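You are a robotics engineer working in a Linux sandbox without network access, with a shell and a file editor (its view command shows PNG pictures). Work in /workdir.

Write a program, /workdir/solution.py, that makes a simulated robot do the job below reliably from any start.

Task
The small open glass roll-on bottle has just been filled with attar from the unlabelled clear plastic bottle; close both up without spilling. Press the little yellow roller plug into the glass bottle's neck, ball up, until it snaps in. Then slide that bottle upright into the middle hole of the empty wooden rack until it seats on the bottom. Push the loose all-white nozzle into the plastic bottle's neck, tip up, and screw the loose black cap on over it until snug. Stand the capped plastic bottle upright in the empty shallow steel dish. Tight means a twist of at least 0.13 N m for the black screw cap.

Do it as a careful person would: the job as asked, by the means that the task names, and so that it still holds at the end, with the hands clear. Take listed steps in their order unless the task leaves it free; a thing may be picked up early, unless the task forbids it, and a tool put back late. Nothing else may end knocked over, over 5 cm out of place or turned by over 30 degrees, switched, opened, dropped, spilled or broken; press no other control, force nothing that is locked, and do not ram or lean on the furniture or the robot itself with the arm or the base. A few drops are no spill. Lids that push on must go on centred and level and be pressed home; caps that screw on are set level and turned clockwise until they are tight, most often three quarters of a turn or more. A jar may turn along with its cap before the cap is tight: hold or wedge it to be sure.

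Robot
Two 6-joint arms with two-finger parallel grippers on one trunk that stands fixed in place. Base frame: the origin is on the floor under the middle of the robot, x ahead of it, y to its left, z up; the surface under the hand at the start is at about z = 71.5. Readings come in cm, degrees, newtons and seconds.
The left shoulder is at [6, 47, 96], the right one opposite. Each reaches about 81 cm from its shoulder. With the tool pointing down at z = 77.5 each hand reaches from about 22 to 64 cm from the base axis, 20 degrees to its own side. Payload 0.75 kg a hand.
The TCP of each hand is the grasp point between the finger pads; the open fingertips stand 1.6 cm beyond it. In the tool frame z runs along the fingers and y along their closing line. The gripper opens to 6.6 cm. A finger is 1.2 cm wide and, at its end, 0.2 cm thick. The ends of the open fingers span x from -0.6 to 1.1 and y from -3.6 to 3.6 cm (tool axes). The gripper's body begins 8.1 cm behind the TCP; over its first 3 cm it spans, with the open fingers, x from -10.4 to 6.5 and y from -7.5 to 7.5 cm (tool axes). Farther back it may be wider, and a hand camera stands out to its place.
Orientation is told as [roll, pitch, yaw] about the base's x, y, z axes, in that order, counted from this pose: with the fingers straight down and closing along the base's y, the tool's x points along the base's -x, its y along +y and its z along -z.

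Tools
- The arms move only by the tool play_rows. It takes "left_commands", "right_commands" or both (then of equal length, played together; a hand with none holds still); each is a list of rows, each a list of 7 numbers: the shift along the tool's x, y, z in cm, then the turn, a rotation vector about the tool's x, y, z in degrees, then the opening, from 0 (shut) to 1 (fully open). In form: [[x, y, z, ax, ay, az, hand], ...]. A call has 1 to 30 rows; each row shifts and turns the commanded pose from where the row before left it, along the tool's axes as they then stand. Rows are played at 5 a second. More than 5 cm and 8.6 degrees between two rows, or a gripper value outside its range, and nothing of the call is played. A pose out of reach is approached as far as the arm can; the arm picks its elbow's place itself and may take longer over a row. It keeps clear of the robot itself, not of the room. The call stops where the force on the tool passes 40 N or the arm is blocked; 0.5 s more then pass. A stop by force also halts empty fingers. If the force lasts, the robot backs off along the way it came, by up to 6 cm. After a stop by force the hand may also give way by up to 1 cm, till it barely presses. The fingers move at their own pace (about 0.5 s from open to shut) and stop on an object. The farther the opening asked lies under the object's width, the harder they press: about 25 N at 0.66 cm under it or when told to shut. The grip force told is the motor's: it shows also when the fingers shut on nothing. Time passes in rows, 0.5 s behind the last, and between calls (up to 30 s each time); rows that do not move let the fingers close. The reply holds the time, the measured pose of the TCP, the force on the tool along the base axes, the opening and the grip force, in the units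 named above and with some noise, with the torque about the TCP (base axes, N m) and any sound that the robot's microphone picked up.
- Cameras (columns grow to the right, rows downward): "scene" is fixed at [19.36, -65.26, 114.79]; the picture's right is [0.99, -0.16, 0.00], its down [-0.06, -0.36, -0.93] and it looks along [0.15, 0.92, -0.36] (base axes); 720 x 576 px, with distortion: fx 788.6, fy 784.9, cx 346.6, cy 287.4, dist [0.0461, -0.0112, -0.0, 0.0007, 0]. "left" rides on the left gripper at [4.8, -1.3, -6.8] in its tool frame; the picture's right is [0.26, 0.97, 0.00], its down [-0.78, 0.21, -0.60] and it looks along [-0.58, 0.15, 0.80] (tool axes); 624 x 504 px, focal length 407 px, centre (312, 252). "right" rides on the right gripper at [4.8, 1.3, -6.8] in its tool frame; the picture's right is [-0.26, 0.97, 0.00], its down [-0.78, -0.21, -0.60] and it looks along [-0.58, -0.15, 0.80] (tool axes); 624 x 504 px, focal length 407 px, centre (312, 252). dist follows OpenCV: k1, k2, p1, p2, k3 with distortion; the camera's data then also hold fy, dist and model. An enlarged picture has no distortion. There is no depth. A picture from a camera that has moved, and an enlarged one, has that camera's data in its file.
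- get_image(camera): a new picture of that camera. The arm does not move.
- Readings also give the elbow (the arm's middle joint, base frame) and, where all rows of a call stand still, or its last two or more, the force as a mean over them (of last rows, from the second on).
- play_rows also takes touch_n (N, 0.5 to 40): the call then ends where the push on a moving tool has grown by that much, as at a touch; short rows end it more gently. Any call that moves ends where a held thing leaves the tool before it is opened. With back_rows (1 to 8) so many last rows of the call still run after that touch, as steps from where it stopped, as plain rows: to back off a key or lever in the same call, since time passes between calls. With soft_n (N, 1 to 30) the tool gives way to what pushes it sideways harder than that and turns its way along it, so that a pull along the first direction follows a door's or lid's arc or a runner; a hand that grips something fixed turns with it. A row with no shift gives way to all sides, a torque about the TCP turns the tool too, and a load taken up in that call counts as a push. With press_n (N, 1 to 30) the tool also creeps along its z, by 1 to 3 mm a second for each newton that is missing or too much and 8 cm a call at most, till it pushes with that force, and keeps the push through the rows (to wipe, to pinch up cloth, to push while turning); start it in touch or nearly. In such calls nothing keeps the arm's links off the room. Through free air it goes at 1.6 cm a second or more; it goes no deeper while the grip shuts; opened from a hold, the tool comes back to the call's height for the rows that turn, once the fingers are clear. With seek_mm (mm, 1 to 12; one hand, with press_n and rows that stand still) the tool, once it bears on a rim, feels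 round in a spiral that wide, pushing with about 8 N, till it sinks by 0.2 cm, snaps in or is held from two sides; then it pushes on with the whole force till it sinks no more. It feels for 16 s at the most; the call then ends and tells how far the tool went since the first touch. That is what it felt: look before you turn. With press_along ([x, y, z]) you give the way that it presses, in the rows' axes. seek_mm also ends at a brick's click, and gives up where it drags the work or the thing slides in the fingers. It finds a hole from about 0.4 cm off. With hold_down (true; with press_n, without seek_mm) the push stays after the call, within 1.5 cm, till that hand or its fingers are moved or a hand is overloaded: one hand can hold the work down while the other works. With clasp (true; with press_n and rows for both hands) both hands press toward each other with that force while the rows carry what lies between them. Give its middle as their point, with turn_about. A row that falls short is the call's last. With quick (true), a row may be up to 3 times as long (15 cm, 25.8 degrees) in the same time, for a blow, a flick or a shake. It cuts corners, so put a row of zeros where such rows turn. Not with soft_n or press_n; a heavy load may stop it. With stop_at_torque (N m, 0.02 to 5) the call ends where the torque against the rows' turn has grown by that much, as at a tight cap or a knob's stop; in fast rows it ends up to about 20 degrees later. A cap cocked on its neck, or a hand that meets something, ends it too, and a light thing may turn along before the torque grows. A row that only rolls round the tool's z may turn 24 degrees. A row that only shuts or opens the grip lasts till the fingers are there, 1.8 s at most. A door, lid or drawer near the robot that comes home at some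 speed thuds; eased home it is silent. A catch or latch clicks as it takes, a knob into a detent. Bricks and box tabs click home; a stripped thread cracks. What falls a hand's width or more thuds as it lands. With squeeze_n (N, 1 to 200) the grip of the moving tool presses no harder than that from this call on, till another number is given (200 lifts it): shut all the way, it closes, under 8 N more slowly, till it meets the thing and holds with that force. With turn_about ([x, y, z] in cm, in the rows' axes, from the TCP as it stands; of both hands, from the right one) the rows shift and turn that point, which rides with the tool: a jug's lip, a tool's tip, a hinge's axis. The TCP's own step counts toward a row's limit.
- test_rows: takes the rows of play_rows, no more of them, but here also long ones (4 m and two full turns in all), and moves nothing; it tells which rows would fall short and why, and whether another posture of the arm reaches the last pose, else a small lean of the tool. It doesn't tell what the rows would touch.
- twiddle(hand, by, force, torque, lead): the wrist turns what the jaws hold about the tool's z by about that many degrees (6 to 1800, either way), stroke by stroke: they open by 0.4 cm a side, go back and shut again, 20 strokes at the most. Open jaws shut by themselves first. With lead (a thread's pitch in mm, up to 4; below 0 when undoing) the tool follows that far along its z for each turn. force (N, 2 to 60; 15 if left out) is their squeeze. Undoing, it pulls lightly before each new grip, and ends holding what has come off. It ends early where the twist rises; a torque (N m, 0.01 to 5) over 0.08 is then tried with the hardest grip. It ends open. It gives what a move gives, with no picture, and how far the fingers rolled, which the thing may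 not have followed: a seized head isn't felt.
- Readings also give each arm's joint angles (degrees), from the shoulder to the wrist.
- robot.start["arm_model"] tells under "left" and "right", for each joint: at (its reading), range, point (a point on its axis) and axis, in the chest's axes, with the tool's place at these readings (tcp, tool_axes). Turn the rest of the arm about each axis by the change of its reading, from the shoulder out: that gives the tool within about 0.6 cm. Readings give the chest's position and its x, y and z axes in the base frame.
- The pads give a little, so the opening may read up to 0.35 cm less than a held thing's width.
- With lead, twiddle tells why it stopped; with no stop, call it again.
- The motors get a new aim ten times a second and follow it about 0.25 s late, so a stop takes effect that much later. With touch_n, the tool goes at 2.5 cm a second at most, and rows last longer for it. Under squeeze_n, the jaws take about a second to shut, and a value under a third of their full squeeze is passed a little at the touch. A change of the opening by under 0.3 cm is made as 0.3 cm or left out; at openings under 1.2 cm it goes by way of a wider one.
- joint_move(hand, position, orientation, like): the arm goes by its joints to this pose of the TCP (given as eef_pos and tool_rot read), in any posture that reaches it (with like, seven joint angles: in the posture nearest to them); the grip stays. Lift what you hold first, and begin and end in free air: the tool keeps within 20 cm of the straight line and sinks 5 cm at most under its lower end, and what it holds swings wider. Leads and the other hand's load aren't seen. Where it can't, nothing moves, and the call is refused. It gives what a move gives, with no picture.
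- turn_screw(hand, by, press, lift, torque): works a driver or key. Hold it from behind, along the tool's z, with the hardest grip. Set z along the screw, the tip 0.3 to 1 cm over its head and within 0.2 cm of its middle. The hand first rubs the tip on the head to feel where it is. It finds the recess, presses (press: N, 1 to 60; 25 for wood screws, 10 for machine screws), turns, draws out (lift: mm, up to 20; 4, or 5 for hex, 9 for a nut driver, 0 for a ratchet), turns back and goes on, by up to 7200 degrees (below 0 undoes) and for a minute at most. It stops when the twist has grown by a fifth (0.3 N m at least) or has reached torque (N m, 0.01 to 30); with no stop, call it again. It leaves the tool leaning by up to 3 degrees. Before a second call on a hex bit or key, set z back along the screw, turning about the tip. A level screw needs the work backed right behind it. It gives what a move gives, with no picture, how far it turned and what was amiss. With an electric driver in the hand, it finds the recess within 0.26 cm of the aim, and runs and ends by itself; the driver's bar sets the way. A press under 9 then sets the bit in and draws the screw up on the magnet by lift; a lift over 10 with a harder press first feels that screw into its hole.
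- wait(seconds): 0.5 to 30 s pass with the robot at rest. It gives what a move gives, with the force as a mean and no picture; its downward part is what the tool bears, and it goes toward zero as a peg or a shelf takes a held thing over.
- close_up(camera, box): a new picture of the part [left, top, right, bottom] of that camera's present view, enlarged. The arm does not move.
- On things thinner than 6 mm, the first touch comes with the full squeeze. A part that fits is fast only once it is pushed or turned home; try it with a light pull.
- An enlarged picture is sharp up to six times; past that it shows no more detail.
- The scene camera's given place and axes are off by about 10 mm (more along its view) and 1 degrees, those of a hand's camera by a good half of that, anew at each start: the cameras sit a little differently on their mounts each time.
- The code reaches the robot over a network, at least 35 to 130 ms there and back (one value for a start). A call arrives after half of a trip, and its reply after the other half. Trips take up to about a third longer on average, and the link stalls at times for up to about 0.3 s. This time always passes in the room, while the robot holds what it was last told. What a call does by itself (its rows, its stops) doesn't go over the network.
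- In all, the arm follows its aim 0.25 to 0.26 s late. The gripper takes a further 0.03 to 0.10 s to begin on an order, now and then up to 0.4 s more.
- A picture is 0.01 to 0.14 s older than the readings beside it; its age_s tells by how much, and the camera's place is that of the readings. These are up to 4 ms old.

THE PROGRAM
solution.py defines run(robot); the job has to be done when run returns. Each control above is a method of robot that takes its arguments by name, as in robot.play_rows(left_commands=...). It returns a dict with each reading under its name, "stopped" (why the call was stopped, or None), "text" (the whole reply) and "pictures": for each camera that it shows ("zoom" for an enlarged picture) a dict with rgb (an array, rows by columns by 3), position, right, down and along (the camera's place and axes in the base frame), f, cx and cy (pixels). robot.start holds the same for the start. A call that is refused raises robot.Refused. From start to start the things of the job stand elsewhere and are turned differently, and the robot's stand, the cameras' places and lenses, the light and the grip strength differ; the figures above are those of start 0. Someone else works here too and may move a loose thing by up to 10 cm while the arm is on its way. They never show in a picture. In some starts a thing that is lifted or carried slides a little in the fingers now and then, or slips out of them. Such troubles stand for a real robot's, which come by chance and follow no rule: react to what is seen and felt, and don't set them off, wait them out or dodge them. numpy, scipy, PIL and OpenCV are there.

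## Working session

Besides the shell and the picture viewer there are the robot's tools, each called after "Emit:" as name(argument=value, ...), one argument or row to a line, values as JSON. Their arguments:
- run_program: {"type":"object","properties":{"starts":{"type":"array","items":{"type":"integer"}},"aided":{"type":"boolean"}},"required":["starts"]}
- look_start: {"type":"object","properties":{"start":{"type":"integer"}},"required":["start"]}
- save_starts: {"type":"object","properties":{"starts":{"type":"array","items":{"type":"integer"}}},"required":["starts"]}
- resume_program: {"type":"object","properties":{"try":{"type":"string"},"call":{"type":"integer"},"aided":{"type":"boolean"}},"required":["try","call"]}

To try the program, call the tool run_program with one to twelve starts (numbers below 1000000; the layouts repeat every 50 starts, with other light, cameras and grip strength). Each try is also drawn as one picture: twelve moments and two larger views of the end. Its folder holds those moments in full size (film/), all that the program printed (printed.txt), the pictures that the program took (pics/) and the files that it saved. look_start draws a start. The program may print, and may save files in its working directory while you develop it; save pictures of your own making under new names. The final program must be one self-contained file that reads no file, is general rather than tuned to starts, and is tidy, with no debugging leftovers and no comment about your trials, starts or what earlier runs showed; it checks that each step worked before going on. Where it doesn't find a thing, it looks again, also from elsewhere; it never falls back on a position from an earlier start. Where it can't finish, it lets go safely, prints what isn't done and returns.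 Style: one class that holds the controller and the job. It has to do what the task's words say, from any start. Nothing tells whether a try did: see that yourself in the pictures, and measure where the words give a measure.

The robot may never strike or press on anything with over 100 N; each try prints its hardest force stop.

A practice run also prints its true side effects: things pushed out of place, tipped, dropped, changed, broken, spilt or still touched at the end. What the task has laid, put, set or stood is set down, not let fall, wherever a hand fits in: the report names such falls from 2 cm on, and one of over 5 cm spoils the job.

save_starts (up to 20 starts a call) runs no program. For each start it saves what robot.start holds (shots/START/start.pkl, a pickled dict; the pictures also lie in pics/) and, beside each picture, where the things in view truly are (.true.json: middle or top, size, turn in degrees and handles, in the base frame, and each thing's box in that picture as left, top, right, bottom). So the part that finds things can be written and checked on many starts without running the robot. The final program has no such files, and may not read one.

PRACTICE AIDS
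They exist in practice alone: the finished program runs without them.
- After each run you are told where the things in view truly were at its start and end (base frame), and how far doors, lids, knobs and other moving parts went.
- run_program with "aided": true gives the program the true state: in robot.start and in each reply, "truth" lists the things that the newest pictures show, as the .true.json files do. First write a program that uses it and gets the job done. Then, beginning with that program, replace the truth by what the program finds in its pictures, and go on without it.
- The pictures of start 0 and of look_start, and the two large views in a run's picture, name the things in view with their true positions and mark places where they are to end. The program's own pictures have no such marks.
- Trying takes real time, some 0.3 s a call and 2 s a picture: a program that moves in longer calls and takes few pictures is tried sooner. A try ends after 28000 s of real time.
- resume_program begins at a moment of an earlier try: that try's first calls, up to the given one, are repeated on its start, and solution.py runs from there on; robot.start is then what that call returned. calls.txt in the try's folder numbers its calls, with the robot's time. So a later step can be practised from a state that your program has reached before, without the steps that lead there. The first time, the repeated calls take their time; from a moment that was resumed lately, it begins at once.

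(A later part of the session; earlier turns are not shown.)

```bash
cd /workdir && cat src/p1_geometry.py src/p2_vision.py
```

```text
"""Closes a roll-on bottle and a plastic bottle and puts both away.

Both hand cameras first survey the table; the same pictures calibrate the arms. Each thing is measured again from
near by before a hand goes to it. A step that fails raises Trouble and is tried again after a new survey.
Lengths are in cm, angles in radians.
"""
import itertools
from types import SimpleNamespace

import cv2
import numpy as np
from scipy.spatial.transform import Rotation

DEG = np.pi / 180
UP = np.array([0.0, 0.0, 1.0])
TABLE = 71.5
CRUISE = 13.0  # height over the table at which the hand and its load pass over everything
LOW = 1.2  # and at which a load is carried where the way is free

# ---------------------------------------------------------------- the arms

JOINTS = [0, 1, 3, 4, 5, 6]  # the joints of the readings that move
DOWN = np.diag([-1.0, 1.0, -1.0])  # the tool's axes at zero roll, pitch and yaw
TIP = np.array([0.34, 0.0, 1.68])  # between the fingertips, in the tool frame
SPINDLE = np.array([0.0, 0.0, 1.68])  # the same, on the wrist's axis
PADS = np.array([0.34, 0.0, 0.9])  # between the pads
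WRIST = np.array([0.0, 0.0, -20.0])
REACH, STRETCH = 55.5, 58.0  # from shoulder to wrist: for fine work, and at the most
FULL_OPENING = 6.6
LAG = np.array([0.0, -1.3, -0.35, 0.0, 0.0, 0.0]) * DEG  # command minus reading, midway in the friction
SLACK = np.array([0.1, 1.1, 0.3, 0.2, 0.2, 0.22]) * DEG  # how far a command must lead to beat the friction
JERK = np.array([0.06, 0.13, 0.2, 0.1, 0.12, 0.12]) * DEG  # scatter of a joint's small step
STIFFNESS = np.array([150.0, 160.0, 290.0, 45.0, 48.0, 80.0])  # N m / rad
# Likely size of an arm's errors: joint zeros, sag per N m, base shift and turn, camera shift and turn.
ERRORS = np.r_[[2 * DEG] * 6, np.array([0.01, 0.1, 0.1, 0.5, 0.5, 0.5]) * DEG, [0.5] * 3, [0.5 * DEG] * 3,
               [0.5] * 3, [0.5 * DEG] * 3]


def rotation(vector):
    return cv2.Rodrigues(np.asarray(vector, float))[0]


def rotation_vector(matrix):
    return Rotation.from_matrix(matrix).as_rotvec()


def orthonormal(columns):
    left, _, right = np.linalg.svd(np.array(columns, float).T)
    return left @ right


def wrap(angle):
    return (angle + np.pi) % (2 * np.pi) - np.pi


def heading(vector):
    return np.arctan2(vector[..., 1], vector[..., 0])


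def over(place, height):
    """The point at this height over a place on the table."""
    return np.array([place[0], place[1], TABLE + height])


def apart(one, other):
    return np.hypot(one[0] - other[0], one[1] - other[1])


def attitude(yaw, lean=0.0):
    """Tool axes for fingers that point down and lean forward, in the direction of the yaw."""
    return rotation(UP * yaw) @ rotation([0, -lean, 0]) @ DOWN


def side_grip(foot):
    """For the left hand round the plastic bottle: the place of its pads, its way back, and its axes."""
    return over(foot, 5.7), attitude(-95 * DEG)[:, 0], attitude(-95 * DEG, 78 * DEG)


def yaw_of(axes):
    return np.arctan2(-axes[0, 1], axes[1, 1])


def lean_of(axes):
    return np.arctan2(-axes[2, 0], -axes[2, 2])


def bearing(arm, point):
    return heading(np.asarray(point)[:2] - arm.shoulder[:2])


def make_arm(start, name):
    """An arm's geometry and camera, and its state: readings, command, load, and the load's place in the fingers."""
    model, picture = start["arm_model"][name], start["pictures"][name]
    chest = np.array(start["chest position"])
    points, spindles = np.array(model["point"])[JOINTS] + chest, np.array(model["axis"])[JOINTS]
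    tcp, axes = np.array(model["tcp"]) + chest, orthonormal(model["tool_axes"])
    zero = np.array(model["at"])[JOINTS] * DEG
    return SimpleNamespace(
        name=name, side=np.sign(points[1, 1]), shoulder=points[1], points=points, tcp=tcp, axes=axes, zero=zero,
        spindles=spindles / np.linalg.norm(spindles, axis=1)[:, None], limits=np.array(model["range"])[JOINTS] * DEG,
        eye=axes.T @ (picture["position"] - tcp), sight=axes.T @ camera_axes(picture),
        lens=np.array([picture["f"], picture["cx"], picture["cy"]]), size=np.array(picture["rgb"].shape[1::-1]),
        errors=np.zeros(len(ERRORS)), joints=zero.copy(), command=zero.copy(), lag=LAG.copy(),
        opening=FULL_OPENING, load=None, hold=None, origin=None)


def camera_axes(picture):
    return orthonormal([picture["right"], picture["down"], picture["along"]])


def chain(arm, joints):
    """The TCP and the tool's axes as the motors tell them, with a point on each joint and its axis."""
    turn, shift, points, spindles = np.eye(3), np.zeros(3), np.empty((6, 3)), np.empty((6, 3))
    for i, angle in enumerate(joints - arm.zero):
        points[i], spindles[i] = turn @ arm.points[i] + shift, turn @ arm.spindles[i]
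        turn = turn @ rotation(arm.spindles[i] * angle)
        shift = points[i] - turn @ arm.points[i]
    return turn @ arm.tcp + shift, turn @ arm.axes, points, spindles


def jacobian(arm, joints, tip):
    tcp, axes, points, spindles = chain(arm, joints)
    return np.vstack([np.cross(spindles, tcp + axes @ tip - points).T, spindles.T])


def weight_torques(arm, joints):
    """Roughly what the arm's own weight asks of each joint, in N m."""
    tcp, axes, points, spindles = chain(arm, joints)
    masses = ((1, (points[1] + points[2]) / 2, 8.0), (3, (points[2] + points[4]) / 2, 8.0),
              (4, points[4] + axes[:, 2] * 7, 8.0), (5, tcp + axes @ [-6, 0, -10], 2.0))
    return sum(weight / 100 * (np.cross(centre - points, -UP) * spindles).sum(1) * (np.arange(6) <= joint)
               for joint, centre, weight in masses)


def flange(arm, joints, errors, torques=None):
    """Where the tool frame truly is, given the arm's errors."""
    torques = weight_torques(arm, joints) if torques is None else torques
    tcp, axes = chain(arm, joints + errors[:6] + errors[6:12] * torques)[:2]
    turn = rotation(errors[15:18])
    return turn @ (tcp - arm.shoulder) + arm.shoulder + errors[12:15], turn @ axes


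def tool_pose(arm, joints, tip):
    """True place of a point that rides with the fingers, and the tool's true axes."""
    tcp, axes = flange(arm, joints, arm.errors)
    return tcp + axes @ tip, axes


def camera_pose(arm, joints, errors, torques=None):
    tcp, axes = flange(arm, joints, errors, torques)
    return tcp + axes @ (arm.eye + errors[18:21]), axes @ rotation(errors[21:24]) @ arm.sight


def solve(arm, point, axes, joints, tip=None):
    """Joint readings that bring the tip truly to a pose (without a tip: that read as this TCP), and the miss."""
    scale = np.array([1, 1, 1, 20, 20, 20])
    for _ in range(40):
        now, turn = chain(arm, joints)[:2] if tip is None else tool_pose(arm, joints, tip)
        miss = np.r_[point - now, rotation_vector(axes @ turn.T)] * scale
        if np.abs(miss).max() < 1e-3:
            break
        slopes = jacobian(arm, joints, np.zeros(3) if tip is None else tip) * scale[:, None]
        step = np.linalg.solve(slopes.T @ slopes + 0.01 * np.eye(6), slopes.T @ miss)
        joints = joints + step * min(1.0, 0.3 / np.abs(step).max())
    return joints, np.linalg.norm(miss)


def posture(arm, point, axes, tip):
    """Joint readings for a pose, with the elbow up as at the start and the wrist bent as the fingers point."""
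    joints, was, now = arm.zero.copy(), bearing(arm, arm.tcp), bearing(arm, point)
    joints[0] += (now - was) * np.sign(arm.spindles[0, 2])
    joints[5] += (wrap(yaw_of(axes) - now) - wrap(yaw_of(arm.axes) - was)) * np.sign(arm.spindles[5, 2])
    joints[4] *= 1 if axes[2, 2] < -0.5 else -0.7
    return solve(arm, point, axes, joints, tip)[0]


def at_ease(arm, joints, margin):
    """Whether the joints are this far from their ends, and the wrist twice as far from straight."""
    return np.abs(joints[:, None] - arm.limits).min() > margin and abs(joints[4]) > 2 * margin and all(
        (arm.limits[:, 0] < joints) & (joints < arm.limits[:, 1]))


def line(arm, joints, point, axes, tip, pace, margin=4 * DEG):
    """Joint readings that take the tip straight to a pose, so many cm a step; None if the arm can't."""
    start, start_axes = tool_pose(arm, joints, tip)
    yaws = [bearing(arm, p) + wrap(yaw_of(a) - bearing(arm, p)) for p, a in ((start, start_axes), (point, axes))]
    first, last = (rotation(-UP * yaw) @ a for yaw, a in zip(yaws, (start_axes, axes)))
    lean = rotation_vector(last @ first.T)
    swing = np.hypot(np.linalg.norm(lean), yaws[1] - yaws[0])
    count, path = int(max(np.linalg.norm(point - start) / pace, swing / (7 * DEG))) + 1, [joints]
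    for share in np.arange(1, count + 1) / count:
        turn = rotation(UP * np.interp(share, [0, 1], yaws)) @ rotation(lean * share) @ first
        joints, miss = solve(arm, start + (point - start) * share, turn, joints, tip)
        if miss > 0.5 or not at_ease(arm, joints, margin) and at_ease(arm, path[0], margin):
            return None
        path.append(joints)


# ---------------------------------------------------------------- the things

# profile: (radius, height) from foot to top.
# blob, to search by: (channel, height, inner radius, outer radius, full contrast between the two).
# rings, to measure by: (radius, height, first and last degree from the side that faces the camera, channel).
# The channels are those in which the inside is the brighter.
# shows_at: the stands that can't be taken for it, so that it can be searched for right at them, or in them.
# looks, to tell how a part lies: cylinders of (radius, bottom, top, colour).
# grip: the fingertips' height; width: what the jaws then read; seat: the foot's height when home on its bottle;
# rim: the height at which the next part meets it.
SHAPES = {
    "rack": dict(
        profile=[(3.2, 0), (3.2, 3.1)], spread=3.6 * np.arange(-2, 3), floor=0.8, hole=2.2),
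    "dish": dict(
        profile=[(4.0, 0), (5.0, 1.7)], blob=("blue", 0.7, 3.4, 6.2, 1.0), floor=0.4,
        rings=[(4.95, 1.7, 0, 360, "pale")]),
    "plug": dict(
        profile=[(0.48, 0), (0.62, 0.8), (0.53, 1.2), (0.2, 1.6)], blob=("yellow", 1.0, 0.3, 1.6, 0.5),
        rings=[(0.62, 0.77, -96, 96, "yellow"), (0.43, 1.35, 130, 230, "green")],
        looks=[(0.48, 0, 0.72, "white"), (0.62, 0.72, 0.82, "yellow"), (0.52, 0.82, 1.3, "yellow"),
               (0.33, 1.3, 1.55, "white")],
        shows_at=("rack", "dish"), grip=1.07, width=0.86, seat=5.83, rim=1.6),
    "nozzle": dict(
        profile=[(0.92, 0), (1.0, 1.27), (0.25, 2.15)], blob=("blue", 1.1, 0.6, 2.2, 0.9),
        rings=[(0.99, 1.27, 80, 280, "blue"), (0.92, 0.02, -50, 50, "pale")],
        looks=[(0.92, 0, 1.07, "white"), (1.0, 1.07, 1.27, "white"), (0.28, 1.27, 2.15, "white")],
        shows_at=("rack",), grip=1.55, width=0.52, seat=8.07, rim=1.27),
    "cap": dict(
        profile=[(1.29, 0), (1.29, 2.6)], blob=("black", 1.3, 0.6, 3.1, 0.6),
        rings=[(1.27, 2.57, 60, 300, "black"), (1.28, 0.02, -60, 60, "-blue")],
        looks=[(1.1, 0, 0, "hollow"), (1.29, 0, 2.6, "black")],
        shows_at=("dish",), grip=1.1, width=2.44, seat=7.95, rim=2.6),
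    "plastic bottle": dict(
        profile=[(2.3, 0), (2.3, 7.0), (1.3, 9.15)], blob=("blue", 7.95, 1.08, 3.6, 0.5),
        rings=[(1.185, 7.95, -70, 70, "white"), (0.985, 7.9, 120, 240, "-white")],
        shows_at=("rack", "dish"), grip=8.1, width=2.1, rim=9.15),
    "glass bottle": dict(
        profile=[(0.9, 0), (0.9, 5.2), (0.67, 6.6)], blob=("pale", 5.8, 0.4, 1.7, 0.2),
        rings=[(0.665, 6.57, 100, 260, "blue"), (0.505, 6.6, 0, 360, "-blue")],
        shows_at=("rack", "dish"), grip=4.0, width=1.7, rim=6.6),
}
CIRCLE = np.array([[np.cos(angle), np.sin(angle), 0] for angle in np.arange(16) * np.pi / 8])
# The corners of a finger in the tool frame, with y counted from its pad: four at the tip, four at the root.
FINGER = np.array([[0.835, 0.17, 1.69], [0.845, 0, 1.69], [-0.145, 0, 1.675], [-0.145, 0.17, 1.675],
                   [1.655, 1.965, -2.4], [1.655, 0.4, -2.4], [-1.625, 0.4, -2.4], [-1.625, 1.965, -2.4]])


def make_thing(name):
    return SimpleNamespace(**{"name": name, "foot": None, "axis": UP, "yaw": 0.0, "spread": [0.0], "looks": [],
                              "shows_at": (), **SHAPES[name]})


def height_of(thing):
    return thing.profile[-1][1]


def top_of(thing):
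    """The height of a thing's top over the table."""
    return thing.foot[2] - TABLE + height_of(thing)


def opening_for(thing):
    return thing.width + 2.0


def mark_of(thing):
    """The point on a thing's axis that its rings lie round."""
    return UP * np.mean([ring[1] for ring in thing.rings])


def crown(bottle, part):
    """From now on a bottle is known by the part that sits on it."""
    bottle.profile = bottle.profile + [(radius, height + part.seat) for radius, height in part.profile]
    bottle.rings = [(radius, height + part.seat, *rest) for radius, height, *rest in part.rings]
    bottle.blob = (part.blob[0], part.blob[1] + part.seat, *part.blob[2:])
    bottle.rim = part.seat + part.rim
    if part.width > bottle.width:
        bottle.grip, bottle.width = part.seat + part.grip, part.width


def upright(thing):
    return thing.axis[2] > 0.9


def lying(part, axis):
    """The rims of a part's cylinders when it rests with its axis so, and its middle, from the table under that."""
    across = rotation(UP * heading(axis)) @ rotation([0, np.arccos(np.clip(axis[2], -1, 1)), 0])
    rims = np.array([np.vstack([radius * CIRCLE + UP * (height - height_of(part) / 2) for height in ends])
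                     for radius, *ends, _ in part.looks]) @ across.T
    middle = -UP * rims[..., 2].min()
    return rims + middle, middle


def lay(part, foot, axis):
    """Note how a part rests on the table. One that has fallen over is gripped round its middle."""
    part.foot, part.axis = foot, axis
    part.grip, part.width = SHAPES[part.name]["grip"], SHAPES[part.name]["width"]
    if not upright(part):
        part.grip, part.width = max(lying(part, axis)[1][2] - 0.25, 0.45), 2 * max(part.profile)[0] - 0.2


def pillars(thing):
    """A thing as upright cylinders: x, y and z of the top, and the radius."""
    return np.array([np.r_[thing.foot + rotation(UP * thing.yaw) @ [along, 0, height], radius]
                     for along in thing.spread for radius, height in thing.profile])


def holes(rack):
    return np.array([rack.foot + rotation(UP * rack.yaw) @ [along, 0, height_of(rack)] for along in rack.spread])


# ---------------------------------------------------------------- pictures

CELL = 0.2
PLAN = np.stack(np.meshgrid(np.arange(14, 72, CELL), np.arange(-44, 44, CELL)), -1)  # the table that is searched


def make_view(arm, picture, opening):
    few = picture["rgb"][::6, ::6].reshape(-1, 3).astype(np.float32)
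    wood = few[(few[:, 0] > 1.25 * few[:, 2]) & (few[:, 0] > 1.15 * few[:, 1]) & (few[:, 2] > 0.35 * few[:, 0] + 8)]
    return refresh(SimpleNamespace(
        arm=arm, joints=arm.joints.copy(), torques=weight_torques(arm, arm.joints), opening=opening, sightings=[],
        rgb=picture["rgb"], wood=np.median(wood if len(wood) > 200 else few, axis=0), focal=picture["f"],
        centre=np.array([picture["cx"], picture["cy"]]) - 0.5))


def refresh(view):
    """Place a view by what is now known of its arm's errors, and mask the fingers."""
    view.eye, view.axes = camera_pose(view.arm, view.joints, view.arm.errors, view.torques)
    view.clear = np.ones(view.rgb.shape[:2], np.float32)
    for side in (-1, 1):
        corners = finger_corners(view, side, view.arm.errors)
        corners[4:] += 0.7 * (corners[4:] - corners[:4])
        hide(view.clear, pixels(view, corners), 0.008 * view.focal)
    return view


def finger_corners(view, side, errors):
    tcp, axes = flange(view.arm, view.joints, errors, view.torques)
    return tcp + ((FINGER + [0, view.opening / 2, 0]) * [1, side, 1]) @ axes.T


def hide(mask, corners, margin):
    hull = cv2.convexHull(np.clip(corners, -3e4, 3e4).astype(np.int32))
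    cv2.fillPoly(mask, [hull], 0)
    cv2.polylines(mask, [hull], True, 0, max(1, int(2 * margin)))


def cover(view, things):
    """A copy of a view's mask that leaves out these things too."""
    mask = view.clear.copy()
    for thing in things:
        hide(mask, pixels(view, np.vstack([pillar[:3] + pillar[3] * CIRCLE for pillar in pillars(thing)])), 3)
    return mask


def pixels(view, points):
    rays = (points - view.eye) @ view.axes
    return view.centre + view.focal * rays[..., :2] / np.maximum(rays[..., 2:], 0.5)


def trace_back(view, pixel, z):
    ray = view.axes @ np.r_[(pixel - view.centre) / view.focal, 1]
    return view.eye + ray * (z - view.eye[2]) / ray[2]


def sample(image, places):
    return cv2.remap(image, places.astype(np.float32), None, cv2.INTER_LINEAR)


def channel(view, name, blur, window=np.s_[:, :]):
    """One feature of a picture's colours, with the table's colour as the unit. A leading minus turns it round."""
    if name.startswith("-"):
        return -channel(view, name[1:], blur, window)
    rgb = cv2.GaussianBlur(view.rgb[window].astype(np.float32), (0, 0), blur)
    red, green, blue = np.moveaxis(rgb / view.wood, -1, 0)
    return {"blue": lambda: blue, "green": lambda: green, "black": lambda: blue - 2 * red,
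            "yellow": lambda: (2 * green - red - blue) * (blue < 3 * red),
            "pale": lambda: 3 * (blue - red) / (red + blue + 0.2),
            "white": lambda: np.maximum(rgb.min(2) - 150, 0) / 50}[name]()


# ---------------------------------------------------------------- outlines
# An outline is a list of strokes: (points along a line, channel), brighter on the left as the camera sees it.


def ring_outline(view, rings, foot):
    strokes = []
    for radius, height, first, last, name in rings:
        angles = heading(view.eye - foot) + np.arange(first, last + 1, 6) * DEG
        strokes.append((foot + np.c_[radius * np.cos(angles), radius * np.sin(angles), height + 0 * angles], name))
    return strokes


def hole_outline(rack, middle, yaw):
    corners = rack.hole / 2 * np.array([[1, 1, 0], [-1, 1, 0], [-1, -1, 0], [1, -1, 0]]) @ rotation(UP * yaw).T
    return [(middle + np.linspace(one, other, 13)[1:-1], "-green")
            for one, other in zip(corners, np.roll(corners, -1, axis=0))]


def finger_outline(view, side):
    corners = finger_corners(view, side, view.arm.errors)
    corners[4:] = corners[:4] + 0.4 * (corners[4:] - corners[:4])
    edge = corners[[4, 0, 1, 2, 6][::side]]
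    return [(np.linspace(one, other, 4 + int(10 * np.linalg.norm(other - one))), "-green")
            for one, other in zip(edge, edge[1:])]


def match(view, outline, reach):
    """Shift an outline by up to so many cm till it lies on the picture's edges.
    Returns the shift in pixels, how well it fits (0 to 1) and the share of it that is in sight."""
    scale = view.focal / np.linalg.norm(outline[0][0][0] - view.eye)
    lines = [pixels(view, points) for points, _ in outline]
    spots = np.vstack([(line[1:] + line[:-1]) / 2 for line in lines])
    lefts = np.vstack([np.diff(line, axis=0)[:, ::-1] * [1, -1] for line in lines])
    lefts /= np.linalg.norm(lefts, axis=1)[:, None] + 1e-9
    names = np.concatenate([[name] * (len(points) - 1) for points, name in outline])
    shift, reach, coarse = np.zeros(2), reach * scale, np.clip(0.03 * scale, 1.0, 3.5)
    corner = np.maximum(spots.min(0) - reach - 20, 0).astype(int)
    end = np.minimum(spots.max(0) + reach + 20, view.arm.size).astype(int)
    if np.any(end - corner < 20):
        return shift, 0.0, 0.0
    window, best = np.s_[corner[1]:end[1], corner[0]:end[0]], 0.0
    for blur, step in ((coarse, max(coarse, reach / 80)), (1.0, 0.3 * coarse), (1.0, 0.08 * coarse)):
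        steps = step * np.arange(-int(reach / step), int(reach / step) + 1)
        shifts = shift + np.stack(np.meshgrid(steps, steps), -1).reshape(-1, 1, 2)
        seen, fits = sample(view.clear, spots + shift[None, None])[0] > 0.99, np.zeros(len(shifts))
        for name in set(names[seen]):
            image, part = channel(view, name, blur, window), seen & (names == name)
            places, across = spots[part] + shifts - corner, lefts[part] * blur
            rise = sample(image, places + across) - sample(image, places - across)
            fits += (rise / (np.abs(rise) + 0.15)).sum(1) / seen.sum()
        shift, reach, best = shifts[fits.argmax(), 0] if seen.any() else shift, 1.3 * step, max(best, fits.max())
    return shift, best, seen.mean()


def fit_rings(view, thing, foot, reach):
    """Where a thing's foot lies at this height, how well it fits there and the share of it in sight."""
    mark = mark_of(thing)
    for span in (reach, 0.1):
        shift, fit, share = match(view, ring_outline(view, thing.rings, foot), span)
        foot = trace_back(view, pixels(view, foot + mark) + shift, foot[2] + mark[2]) - mark
    return foot, fit, share


# ---------------------------------------------------------------- searching


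def plan_view(view, image, height):
    """A picture as if seen straight from above, true for what lies at this height."""
    return sample(image, pixels(view, np.dstack([PLAN, np.full(PLAN.shape[:2], TABLE + height)])))


def ring_kernel(radius):
    size = int(radius / CELL + 0.5)
    kernel = np.zeros((2 * size + 1,) * 2, np.uint8)
    kernel[tuple(np.rint(size + radius / CELL * CIRCLE[:, :2].T).astype(int))] = 1
    return kernel


def blob_map(view, clear, name, height, inner, outer):
    """How much brighter than its surroundings each place is, and where that can be told."""
    near = np.linalg.norm(PLAN - view.eye[:2], axis=-1) < 1.5 * (view.eye[2] - TABLE)
    seen = (near & (plan_view(view, clear, height) > 0.99)).astype(np.float32)
    plan = plan_view(view, channel(view, name, 1.5), height)
    core = cv2.filter2D(plan, -1, ring_kernel(inner) / ring_kernel(inner).sum())
    soft = cv2.blur(plan * seen, (5, 5)) / (cv2.blur(seen, (5, 5)) + 1e-3)
    around = cv2.dilate(soft * seen - 9 * (1 - seen), ring_kernel(outer))
    seen = cv2.erode(seen, ring_kernel(0.8 * inner + 0.4))
    return seen * (core - around), seen


def peaks(scores, count, spacing):
    scores, found = scores.copy(), []
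    for _ in range(count):
        best = np.unravel_index(scores.argmax(), scores.shape)
        found.append((PLAN[best], scores[best]))
        scores[np.linalg.norm(PLAN - PLAN[best], axis=-1) < spacing] = -9
    return found


def find_edge(views):
    """The x of the table's front edge: from there on, most of what the views show has the colour of wood."""
    votes = sum(np.sign(0.15 - plan_view(view, channel(view, "pale", 1.5), 0)) * plan_view(view, view.clear, 0)
                for view in views)
    return PLAN[0, np.argmin(np.cumsum(votes.sum(0))), 0]


def find_holes(view, rack):
    """The rack's holes from right to left, as a row of evenly spaced dark blobs; None unless all of them show."""
    scores = blob_map(view, view.clear, "-green", height_of(rack), 0.4, 1.8)[0]
    spots = np.array(sorted((place for place, score in peaks(scores, 12, 2.0) if score > 0.45), key=lambda p: p[1]))
    for one, other in itertools.combinations(spots, 2):
        gaps = np.linalg.norm(np.linspace(one, other, len(rack.spread))[:, None] - spots, axis=-1)
        if abs(apart(one, other) / np.ptp(rack.spread) - 1) < 0.2 and gaps.min(1).max() < 0.8:
            return np.array([over(spot, height_of(rack)) for spot in spots[gaps.argmin(1)]])
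    return None


def find_thing(views, thing, others):
    """Where a thing stands out in most views and shows its outline, the others aside; None if nowhere."""
    votes, count = [], 2
    for view in views:
        scores, seen = blob_map(view, cover(view, others), *thing.blob[:4])
        votes.append(np.clip(scores / thing.blob[4], 0, 1))
        count = count + seen
    best, most = None, 0.04
    for place, score in peaks(cv2.blur((np.sum(votes, axis=0) - np.max(votes, axis=0)) / count, (3, 3)), 3, 3.0):
        found = [fit_rings(view, thing, over(place, 0), 0.8) for view in views]
        found = sorted(([*foot, fit] for foot, fit, share in found if share > 0.6), key=lambda row: -row[3])
        if len(found) > 1:
            *foot, fit = np.median(found[:len(found) // 2 + 1], axis=0)
            if score * fit > most:
                best, most = np.array(foot), score * fit
    return best


def colours(view):
    """For each colour of the small parts, a picture that is 1 where it shows and -1 where it doesn't."""
    white, yellow, black, hollow = (np.clip((channel(view, name, 0.7) - level) / span, -1, 1) for name, level, span in (
        ("pale", 0.25, 0.2), ("yellow", 0.3, 0.2), ("black", -0.5, 0.2), ("-green", -0.15, 0.05)))
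    return dict(white=white, yellow=yellow, black=black, hollow=black + np.maximum(2 * hollow, -0.5))


def fit_pose(views, thing, others):
    """The place under a part's middle and the axis with which its looks explain the views best."""
    cell, size, reach = 0.07, 48, 22
    steps = cell * np.arange(-size - reach, size + reach + 1)
    grid, plans = thing.foot + np.stack(np.meshgrid(steps, steps, 0), -1)[:, :, 0], []
    for view in views:
        places = pixels(view, grid)
        seen = sample(cover(view, others), places)
        if sample(view.clear, places).mean() > 0.8 and apart(view.eye, thing.foot) < view.eye[2] - TABLE:
            plans.append((view.eye - thing.foot, {name: sample(image, places) * seen
                                                  for name, image in colours(view).items()}))
    best = 0.0, thing.foot, UP
    for tilt in np.array([0, 80, 90, 100, 115, 130, 145, 180]) * DEG:
        for turn in np.arange(0, 360, 10 if np.sin(tilt) > 0.1 else 360) * DEG:
            axis, scores = rotation(UP * turn) @ [np.sin(tilt), 0, np.cos(tilt)], np.zeros((2 * reach + 1,) * 2)
            rims = lying(thing, axis)[0]
            for eye, plan in plans:
                shadows = eye[:2] + (rims[..., :2] - eye[:2]) * eye[2] / (eye[2] - rims[..., 2:])
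                stencil = np.full((2 * size + 1,) * 2, -1, np.float32)
                for i in np.argsort(rims.mean(1) @ eye):
                    corners = cv2.convexHull(np.rint(16 * (shadows[i] / cell + size)).astype(np.int32))
                    cv2.fillConvexPoly(stencil, corners, int(i), shift=4)
                for name in {look[3] for look in thing.looks}:
                    mask = np.isin(stencil, [i for i, look in enumerate(thing.looks) if look[3] == name])
                    scores += cv2.matchTemplate(plan[name], mask.astype(np.float32), cv2.TM_CCORR)
            if scores.max() > best[0]:
                best = scores.max(), grid[size:, size:][np.unravel_index(scores.argmax(), scores.shape)], axis
    return best[1:]


# ---------------------------------------------------------------- calibration


def sight(view, name, offset, point, outline, reach, least=0.9):
    """Note where in a view a point of a thing lies, if its outline is there."""
    shift, fit, share = match(view, outline, reach)
    if fit > 0.35 and share > least:
        view.sightings.append((name, np.array(offset, float), pixels(view, point) + shift))


def sight_holes(view, rack, middles, reach):
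    for along, middle in zip(rack.spread, middles):
        outline = hole_outline(rack, middle, heading(middles[-1] - middles[0]))
        sight(view, rack.name, [along, 0, height_of(rack)], middle, outline, reach, 0.65)


def sight_fingers(views, reach):
    """The fingers stand still in an arm's views, so a blend of the views shows them on a plain ground."""
    blend = SimpleNamespace(**vars(views[0]))
    blend.rgb, blend.clear = np.percentile([view.rgb for view in views], 70, axis=0), np.ones_like(blend.clear)
    for side in (-1, 1):
        tip = finger_corners(blend, side, blend.arm.errors)[1]
        sight(blend, "finger", [0, side, 0], tip, finger_outline(blend, side), reach)


def calibrate(arms, views, things):
    """Fit the arms' errors and the things' places to all sightings. Returns the miss that few exceed, in pixels."""
    count = len(arms) * len(ERRORS)
    first = np.concatenate([arm.errors / ERRORS for arm in arms] + [np.r_[t.foot[:2], t.yaw] for t in things])

    def misses(values):
        for arm, errors in zip(arms, values[:count].reshape(len(arms), -1)):
            arm.errors = errors * ERRORS
        for thing, place in zip(things, values[count:].reshape(-1, 3)):
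            thing.foot, thing.yaw = over(place, 0), place[2]
        frames = {thing.name: (thing.foot, rotation(UP * thing.yaw)) for thing in things}
        found = [values[:count], 0.1 * (values - first)[count:]]
        for view in filter(lambda view: view.sightings, views):
            view.eye, view.axes = camera_pose(view.arm, view.joints, view.arm.errors, view.torques)
            points = [finger_corners(view, offset[1], view.arm.errors)[1] if name == "finger"
                      else frames[name][0] + frames[name][1] @ offset for name, offset, _ in view.sightings]
            found.append((pixels(view, np.array(points)) - [pixel for _, _, pixel in view.sightings]).ravel() / 0.5)
        return np.concatenate(found)

    values = first
    for _ in range(12):
        now = misses(values)
        slopes = np.array([misses(values + nudge) - now for nudge in 1e-5 * np.eye(len(values))]).T / 1e-5
        weights = 1 / (1 + (now / max(2.0, 4 * np.median(np.abs(now[len(values):])))) ** 2)
        weights[:len(values)] = 1
        step = np.linalg.solve(slopes.T * weights @ slopes, -slopes.T * weights @ now)
        values = values + step
        if np.abs(step).max() < 0.02:
            break
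    left = misses(values)[len(values):]
    for view in views:
        refresh(view)
    return 0.5 * np.percentile(np.abs(left), 90)
```

```bash
cd /workdir && cat dev/margin.py dev/x_j.py dev/harness.py build.sh sum.sh; ls; ls tries 2>/dev/null | tail -40
```

```text
from resurvey import *
def cands(views,thing,others):
    votes,count=[],2
    for view in views:
        scores,seen=blob_map(view,cover(view,others),*thing.blob[:4]);votes.append(np.clip(scores/thing.blob[4],0,1));count=count+seen
    out=[]
    for place,score in peaks(cv2.blur((np.sum(votes,axis=0)-np.max(votes,axis=0))/count,(3,3)),3,3.0):
        found=[fit_rings(view,thing,over(place,0),0.8) for view in views]
        found=sorted(([*foot,fit] for foot,fit,share in found if share>0.6),key=lambda row:-row[3])
        if len(found)>1:
            *foot,fit=np.median(found[:len(found)//2+1],axis=0);out.append((score*fit,np.array(foot)))
    return out
def report(tag,job,V,T,pose):
    for t in job.things: t.shows_at=SHAPES[t.name].get('shows_at',())
    s=tag;known=[job.rack,job.dish]
    for n in ('plug','nozzle','cap'):
        t=getattr(job,n)
        if t not in job.loose: continue
        c=np.array(T[n]['centre']);C=cands(V,t,[o for o in known if o.name not in t.shows_at]);known.append(t)
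        good=[x for x in C if apart(x[1],c)<1.6];bad=max([x for x in C if apart(x[1],c)>=1.6] or [(0,job.rack.foot)],key=lambda x:x[0])
        s+=' | %s/%d %.2f false %.3f%s'%(n[:4],T[n]['tilt'],good[0][0] if good else 0,bad[0],(bad[1]-job.rack.foot)[:2].round(0) if bad[0]>.025 else '')
        if good: t.foot=good[0][1]
        if good and pose and T[n]['tilt']>20: job.tell_pose(V,t);s+=' pose %s %.0f/%.0f'%((t.foot-c)[:2],np.arccos(t.axis[2])/DEG,heading(t.axis)/DEG);lay(t,t.foot,UP)
    print(s,flush=True)
for run in sorted(sum((glob.glob('/workdir/runs/%s*'%b) for b in sys.argv[2:]),[])):
    if not os.path.exists(run+'/log.pkl'): continue
    if sys.argv[1]=='re':
        for k,job,V,T in itertools.islice(surveys(run),2): report('%s #%d'%(run[-12:],k),job,V,T,True)
    else:
        R,job,V=load(run);D=pickle.load(open(run+'/log.pkl','rb'));k=[k for k,(n,b) in sorted(D['states'].items()) if n=='plug_glass'][0]
        S=pickle.loads(D['states'][k][1]);V=[v for v in V if v.call<=k][-24:]
        for v in V: v.arm.errors=S[v.arm.name].errors;refresh(v)
        vars(job).update(S);report(run[-12:],job,V,{n:V[-1].T[NM[n]] for n in NM},False)
def corner(name,where,yaw0):
  def f(R,job):
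    part=getattr(job,name);a=job.left if name!='cap' else job.right
    place,yaw=next(job.turning_places(a,part));A=attitude(yaw,LEANS[0])
    job.pick(a,part,job.stance(a,part,part.foot,lean=0));job.haul(a,place,attitude(yaw),1.5);job.set_down(a,place,attitude(yaw))
    job.pick(a,part,A);job.haul(a,place,A,2);mid=a.hold+A.T@(UP*height_of(part)/2);job.move(a,job.pose(a,mid)[0],attitude(yaw,LEANS[1]),mid);a.hold=mid
    job.move(a,over(place,max(part.profile)[0]+.25),tip=mid,pace=.5);job.let_go(a);job.rise(a,5);job.rest(2);R.p('laid',R.tr(name))
    f0=R.c(name);lay(part,over(f0,0),rotation(UP*yaw)@[1,0,0]);r=max(part.profile)[0]
    goal=job.rack.foot+[-2.6-r,-2,0] if where=='rack' else job.dish.foot+(4.4+r)*np.array([-.8,.6,0])
    way=np.array([1.,0,0]) if where=='rack' else np.array([.8,-.6,0])
    job.tell_pose([job.overlook(a,part.foot,bearing(a,part.foot)/DEG+t,0,23) for t in (0,90,-90)],part)
    B=attitude(heading(part.axis)+np.pi*(abs(wrap(heading(part.axis)-bearing(a,part.foot)))>np.pi/2))
    job.pick(a,part,B);job.haul(a,goal-way*3,attitude(heading(way)+yaw0),1.5);job.set_down(a,goal-way*3,attitude(heading(way)+yaw0));job.rise(a,6)
    C=attitude(heading(way),30*DEG);job.grip(a,0.6);f0=over(R.c(name),0);job.travel(a,over(f0-way*(r+1.8),0.4),C,height=6)
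    for k in range(12):
      left=(goal-R.c(name))@way
      if left<.15: break
      job.move(a,over(job.pose(a)[0]+way*min(left,.8)+((R.c(name)-job.pose(a)[0])@np.cross(UP,way))*np.cross(UP,way),.4),C,pace=.3)
    job.rise(a,8);job.rest(1);R.p('cornered',R.tr(name),'goal',goal,R.tr(where))
    job.attempt(lambda: job.ready(part),True);R.p('END',*[R.tr(n) for n in NM])
  return f
def run(robot): go(robot,'056_start373','plug_glass',[corner('plug','rack',np.pi/2),corner('plug','dish',np.pi/2),corner('nozzle','rack',0.5),corner('plug','rack',0.0)])

# ======== development harness (not part of the final file)
import pickle, traceback, time as _time
from PIL import Image
np.set_printoptions(precision=2, suppress=True, linewidth=200)
NM={'plug':'roller plug','glass':'roll-on bottle','rack':'bottle rack','nozzle':'white nozzle','plastic':'plain plastic bottle','cap':'black screw cap','dish':'steel drip dish'}
class Recorder:
    def __init__(s, robot):
        s._r=robot; s.Refused=robot.Refused; s.start=robot.start; s.log=[]; s.T={t['name']:t for t in robot.start.get('truth',[])}; s.out=open('o.txt','w'); s.t=0; s.states={}
    def __getattr__(s, name):
        def call(**kw):
            try: r=getattr(s._r,name)(**kw)
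            except s.Refused as e:
                s.log.append((name,kw,None)); s.p('REFUSED',name,e); raise
            for t in r.get('truth',[]): s.T[t['name']]=t
            s.t=r.get('time',s.t)
            s.log.append((name,kw,{**r,'pictures':{c:{k:v for k,v in p.items() if k!='rgb'} for c,p in r['pictures'].items()}}))
            L=[l for l in r['text'].split('\n') if l and not l.startswith(('stops so','left_','right_','time','chest','truth','left joints','right joints'))]
            if 'time' in r and (L or r['stopped']): s.p('   TEXT',r['stopped'],' / '.join(L)[:160] if not r['stopped'] else '')
            return r
        return call
    def p(s,*a): print('#%d t%.0f'%(len(s.log),s.t),*a,file=s.out,flush=True)
    def c(s,n): return np.array(s.T[NM[n.split()[0]]]['centre'])
    def tr(s,n):
        t=s.T.get(NM[n.split()[0]]);return '' if t is None else '%s%s/%d'%(n[:4],t['centre'],t['tilt'])
    def save(s): pickle.dump(dict(start=s.start,log=s.log,states=s.states),open('log.pkl','wb'))
def instrument(R,job):
    """log what the job does"""
    G=globals();fit0=G['fit_rings'];cal0=G['calibrate'];S={'in':0}
    def cal(arms,views,things):
        m=cal0(arms,views,things);R.p('calibrate %.2f'%m,[sum(len(v.sightings) for v in views if v.arm is a) for a in arms],'max sigma',[round(float(np.abs(a.errors/ERRORS).max()),1) for a in arms]);return m
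    G['calibrate']=cal;m0=job.spot
    def spot(arm,thing,reach,levels=(),fitter=fit0):
        def fit(view,thing,foot,reach):
            G['fit_rings']=fit0
            f,q,sh=fitter(view,thing,foot,reach)
            R.p('   measure'+('' if fitter is fit0 else '3d'),thing.name,f,'moved',(f-foot) if fitter is fit0 else job.pose(arm)[1].T@(f-foot),'fit %.2f share %.2f'%(q,sh),R.tr(thing.name));im=(view.rgb*(.7+.3*view.clear[...,None])).astype(np.uint8)
            for pts,_ in ring_outline(view,thing.rings,f):
                for u in pixels(view,pts): cv2.circle(im,tuple((np.clip(u,-999,999)*16).astype(int)),30,(255,0,0),-1,cv2.LINE_AA,4)
            cv2.putText(im,'%d %s %.2f'%(len(R.log),thing.name[:7],q),(5,30),0,1,(0,255,0),2);Image.fromarray(im).save('v%03d.jpg'%len(R.log))
            return f,q,sh
        G['fit_rings']=fit
        try: return m0(arm,thing,reach,levels)
        finally: G['fit_rings']=fit0
    job.spot=spot
    def show(a):
        if isinstance(a,SimpleNamespace): return a.name
        if isinstance(a,np.ndarray) and a.shape==(3,3): return 'yaw%.0f/lean%.0f'%(yaw_of(a)/DEG,np.arccos(-a[2,2])/DEG)
        if isinstance(a,(list,tuple)): return '['+' '.join(show(x) for x in a)+']'
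        return '%.2f'%a if isinstance(a,float) else str(a)
    def state(arm):
        tip=TIP if arm.load is None else arm.hold;p,A=job.pose(arm,tip)
        return '%s %s w%.2f F%s'%(p,'' if arm.load is None else 'hold%s %s'%(arm.hold,R.tr(arm.load.name)),job.width(arm),job.reply[arm.name+'_wrist_force'])+' Mz%.2f'%job.twist(arm)
    def wrapm(name,before,after):
        f=getattr(job,name,None)
        if f is None: return
        def g(*a,**k):
            if before:
                R.p(name,*[show(x) for x in a])
                if not a: R.states[len(R.log)]=(name,pickle.dumps({k:v for k,v in vars(job).items() if k not in('robot','reply','shifts') and not callable(v)}))
            S['in']+=name.startswith(('measure','check_hold'))
            try: r=f(*a,**k)
            except Trouble as e:
                if not a: R.p('TROUBLE',name,e,short_tb())
                raise
            finally: S['in']-=name.startswith(('measure','check_hold'))
            if after and (name!='play' or S.get('play')): R.p('  /'+name,'' if r is None else show(r),state(a[0]))
            return r
        setattr(job,name,g)
    for n in BEFORE+AFTER: wrapm(n,n in BEFORE,n in AFTER)
    play0=job.play
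    def play(arm,commands,**k):
        import sys;r=play0(arm,commands,**k)
        if sys._getframe(1).f_code.co_name not in('move','nudge','grip'): R.p('    play',sys._getframe(1).f_code.co_name,state(arm))
        return r
    job.play=play
    read0=job.read;W={}
    def read(reply):
        read0(reply)
        for n in NM:
            t=R.T.get(NM[n])
            if t is None: continue
            c=np.array(t['centre']);held=[a for a in job.arms if a.load is not None and a.load.name.split()[0]==n]
            if held:
                a=held[0];tcp,A=job.pose(a,np.zeros(3));h=A.T@(c-tcp);dz=t['foot_top_z'][0]-a.load.foot[2]
                if n in W and W[n][0] and abs(dz-W[n][2])>.19 and job.holds(a): R.p('!!SLID',n,'%.2f'%(dz-W[n][2]),state(a))
                W[n]=(1,c,dz,t['tilt'])
            else:
                if n in W and not W[n][0] and (np.linalg.norm(c-W[n][1])>1.5 or abs(t['tilt']-W[n][3])>15) and all(a.load is None or a.load.name[:2]+n[:2] not in('glpl','plno','plca') for a in job.arms): R.p('!!MOVED',n,W[n][1],R.tr(n),*[job.pose(a)[0] for a in job.arms])
                W[n]=(0,c,0,t['tilt'])
    job.read=read
    pr0=job.place_rack
    def pr(views,*a):
        f=job.rack.foot.copy();pr0(views,*a);R.p('   rack',job.rack.foot-f,[len(v.sightings) for v in views],R.tr('rack'))
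    job.place_rack=pr
    tp0=job.tell_pose
    def tp(views,part):
        tp0(views,part);R.p('pose',part.name,part.foot,'tilt %.0f head %.0f'%(np.arccos(part.axis[2])/DEG,heading(part.axis)/DEG),R.tr(part.name))
    job.tell_pose=tp
    st0=job.take_stock
    def stock(views,things):
        r=st0(views,things);R.p('stock',*['%s %s'%(t.name[:4],None if t.foot is None else (t.foot[:2]-R.c(t.name)[:2] if R.tr(t.name) else t.foot[:2])) for t in things]);return r
    job.take_stock=stock
BEFORE=['survey','plug_glass','rack_glass','fit_nozzle','screw_cap','tighten_cap','dish_plastic','pick','enter','haul','set_down','steady','regrip','clear_hands','stand_up','make_room']
AFTER=['settle','take','pick_','release','haul_',]
def restore(R,job,run,call):
    D=pickle.load(open('/workdir/runs/%s/log.pkl'%run,'rb'));vars(job).update(pickle.loads(D['states'][call][1]));R.log=D['log'][:call];R.states={k:v for k,v in D['states'].items() if k<call}
    for n,kw,r in R.log:
        for t in (r or {}).get('truth',[]): R.T[t['name']]=t

def resumed(robot,run,step):
    R=Recorder(robot);job=AttarJob.__new__(AttarJob);job.robot=R;job.reply=robot.start
    D=pickle.load(open('/workdir/runs/%s/log.pkl'%run,'rb'));call=[k for k,(n,b) in sorted(D['states'].items()) if n==step][0];R.start=D['start'];restore(R,job,run,call);instrument(R,job);return R,job
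def mark(R,job,name): R.states[len(R.log)]=(name,pickle.dumps({k:v for k,v in vars(job).items() if k not in('robot','reply','shifts') and not callable(v)}))
def short_tb(): return ' < '.join('%s:%d'%(f.name,f.lineno) for f in traceback.extract_tb(__import__('sys').exc_info()[2])[::-1] if f.name!='g')
def reshape(job):
    """resumed states hold the shapes of their time: take the present ones for loose parts"""
    for t in job.things:
        if t.profile==SHAPES[t.name]['profile']: vars(t).update(SHAPES[t.name])
def go(robot,run,step,steps):
    R,job=resumed(robot,run,step);reshape(job);upgrade(job)
    try:
        for s in steps: getattr(job,s)() if isinstance(s,str) else s(R,job)
        mark(R,job,'end')
    except Exception as e: R.p('FAIL',repr(e),short_tb());print(e)
    finally: R.save()
def upgrade(job):
    if not hasattr(job,'loose'): job.loose=list(job.things);job.edge=job.rack.foot[0]-30
    job.back=getattr(job,"back",job.edge+34.5)
    job.snaps=getattr(job,'snaps',0);job.shifts=itertools.cycle([(-2,-3),(1,3),(0,0)])
    for t in job.things+[job.plug,job.nozzle,job.cap]: t.axis=getattr(t,'axis',UP);t.looks=SHAPES[t.name].get('looks',[]);t.shows_at=SHAPES[t.name].get('shows_at',())
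    for a in job.arms: a.origin=getattr(a,'origin',None)
def work_from(robot,run,call,first=0,last=6):
    """resume at a stored state and go on as work() would, from this step"""
    R=Recorder(robot);job=AttarJob.__new__(AttarJob);job.robot=R;job.reply=robot.start
    R.start=pickle.load(open('/workdir/runs/%s/log.pkl'%run,'rb'))['start'];restore(R,job,run,call);instrument(R,job);reshape(job);upgrade(job)
    if all(a.origin is None for a in job.arms): job.left.origin=(job.plug.foot,attitude(0))
    try:
        for n,s in list(enumerate(['plug_glass','rack_glass','fit_nozzle','screw_cap','tighten_cap','dish_plastic']))[first:last]:
            if job.attempt(getattr(job,s),afresh=n==first): break
        mark(R,job,'end');R.p('END',*[R.tr(n) for n in NM])
    except Exception as e: R.p('FAIL',repr(e),short_tb());print(repr(e))
    finally: R.save()
#!/bin/bash
# ./build.sh [experiment]  -> src/job.py (final), solution.py (final or final+harness)
cd /workdir; cat src/p[0-9]_*.py > src/job.py
if [ -n "$1" ]; then cat src/job.py dev/harness.py dev/$1.py > solution.py; else cp src/job.py solution.py; fi
python3 -m py_compile solution.py
#!/bin/bash
# one-screen summary of a batch: ./sum.sh 038
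for d in /workdir/runs/$1_*; do echo "== $(basename $d) $(tail -1 $d/o.txt | cut -d' ' -f1-2) twists:$(grep -c 'play twist_in' $d/o.txt) regrips:$(grep -c ' regrip ' $d/o.txt)"; grep -E 'TROUBLE|!!|FAIL|REFUSED|TEXT [^N]' $d/o.txt | sed 's/hold\[[^]]*\]//; s/  */ /g' | cut -c1-150 | head -${2:-8}; done
__pycache__
build.sh
dev
layouts.json
m1.png
m2.png
mont.py
pics
runs
shots
show.sh
solution.py
src
start0
sum.sh
tab.py
```

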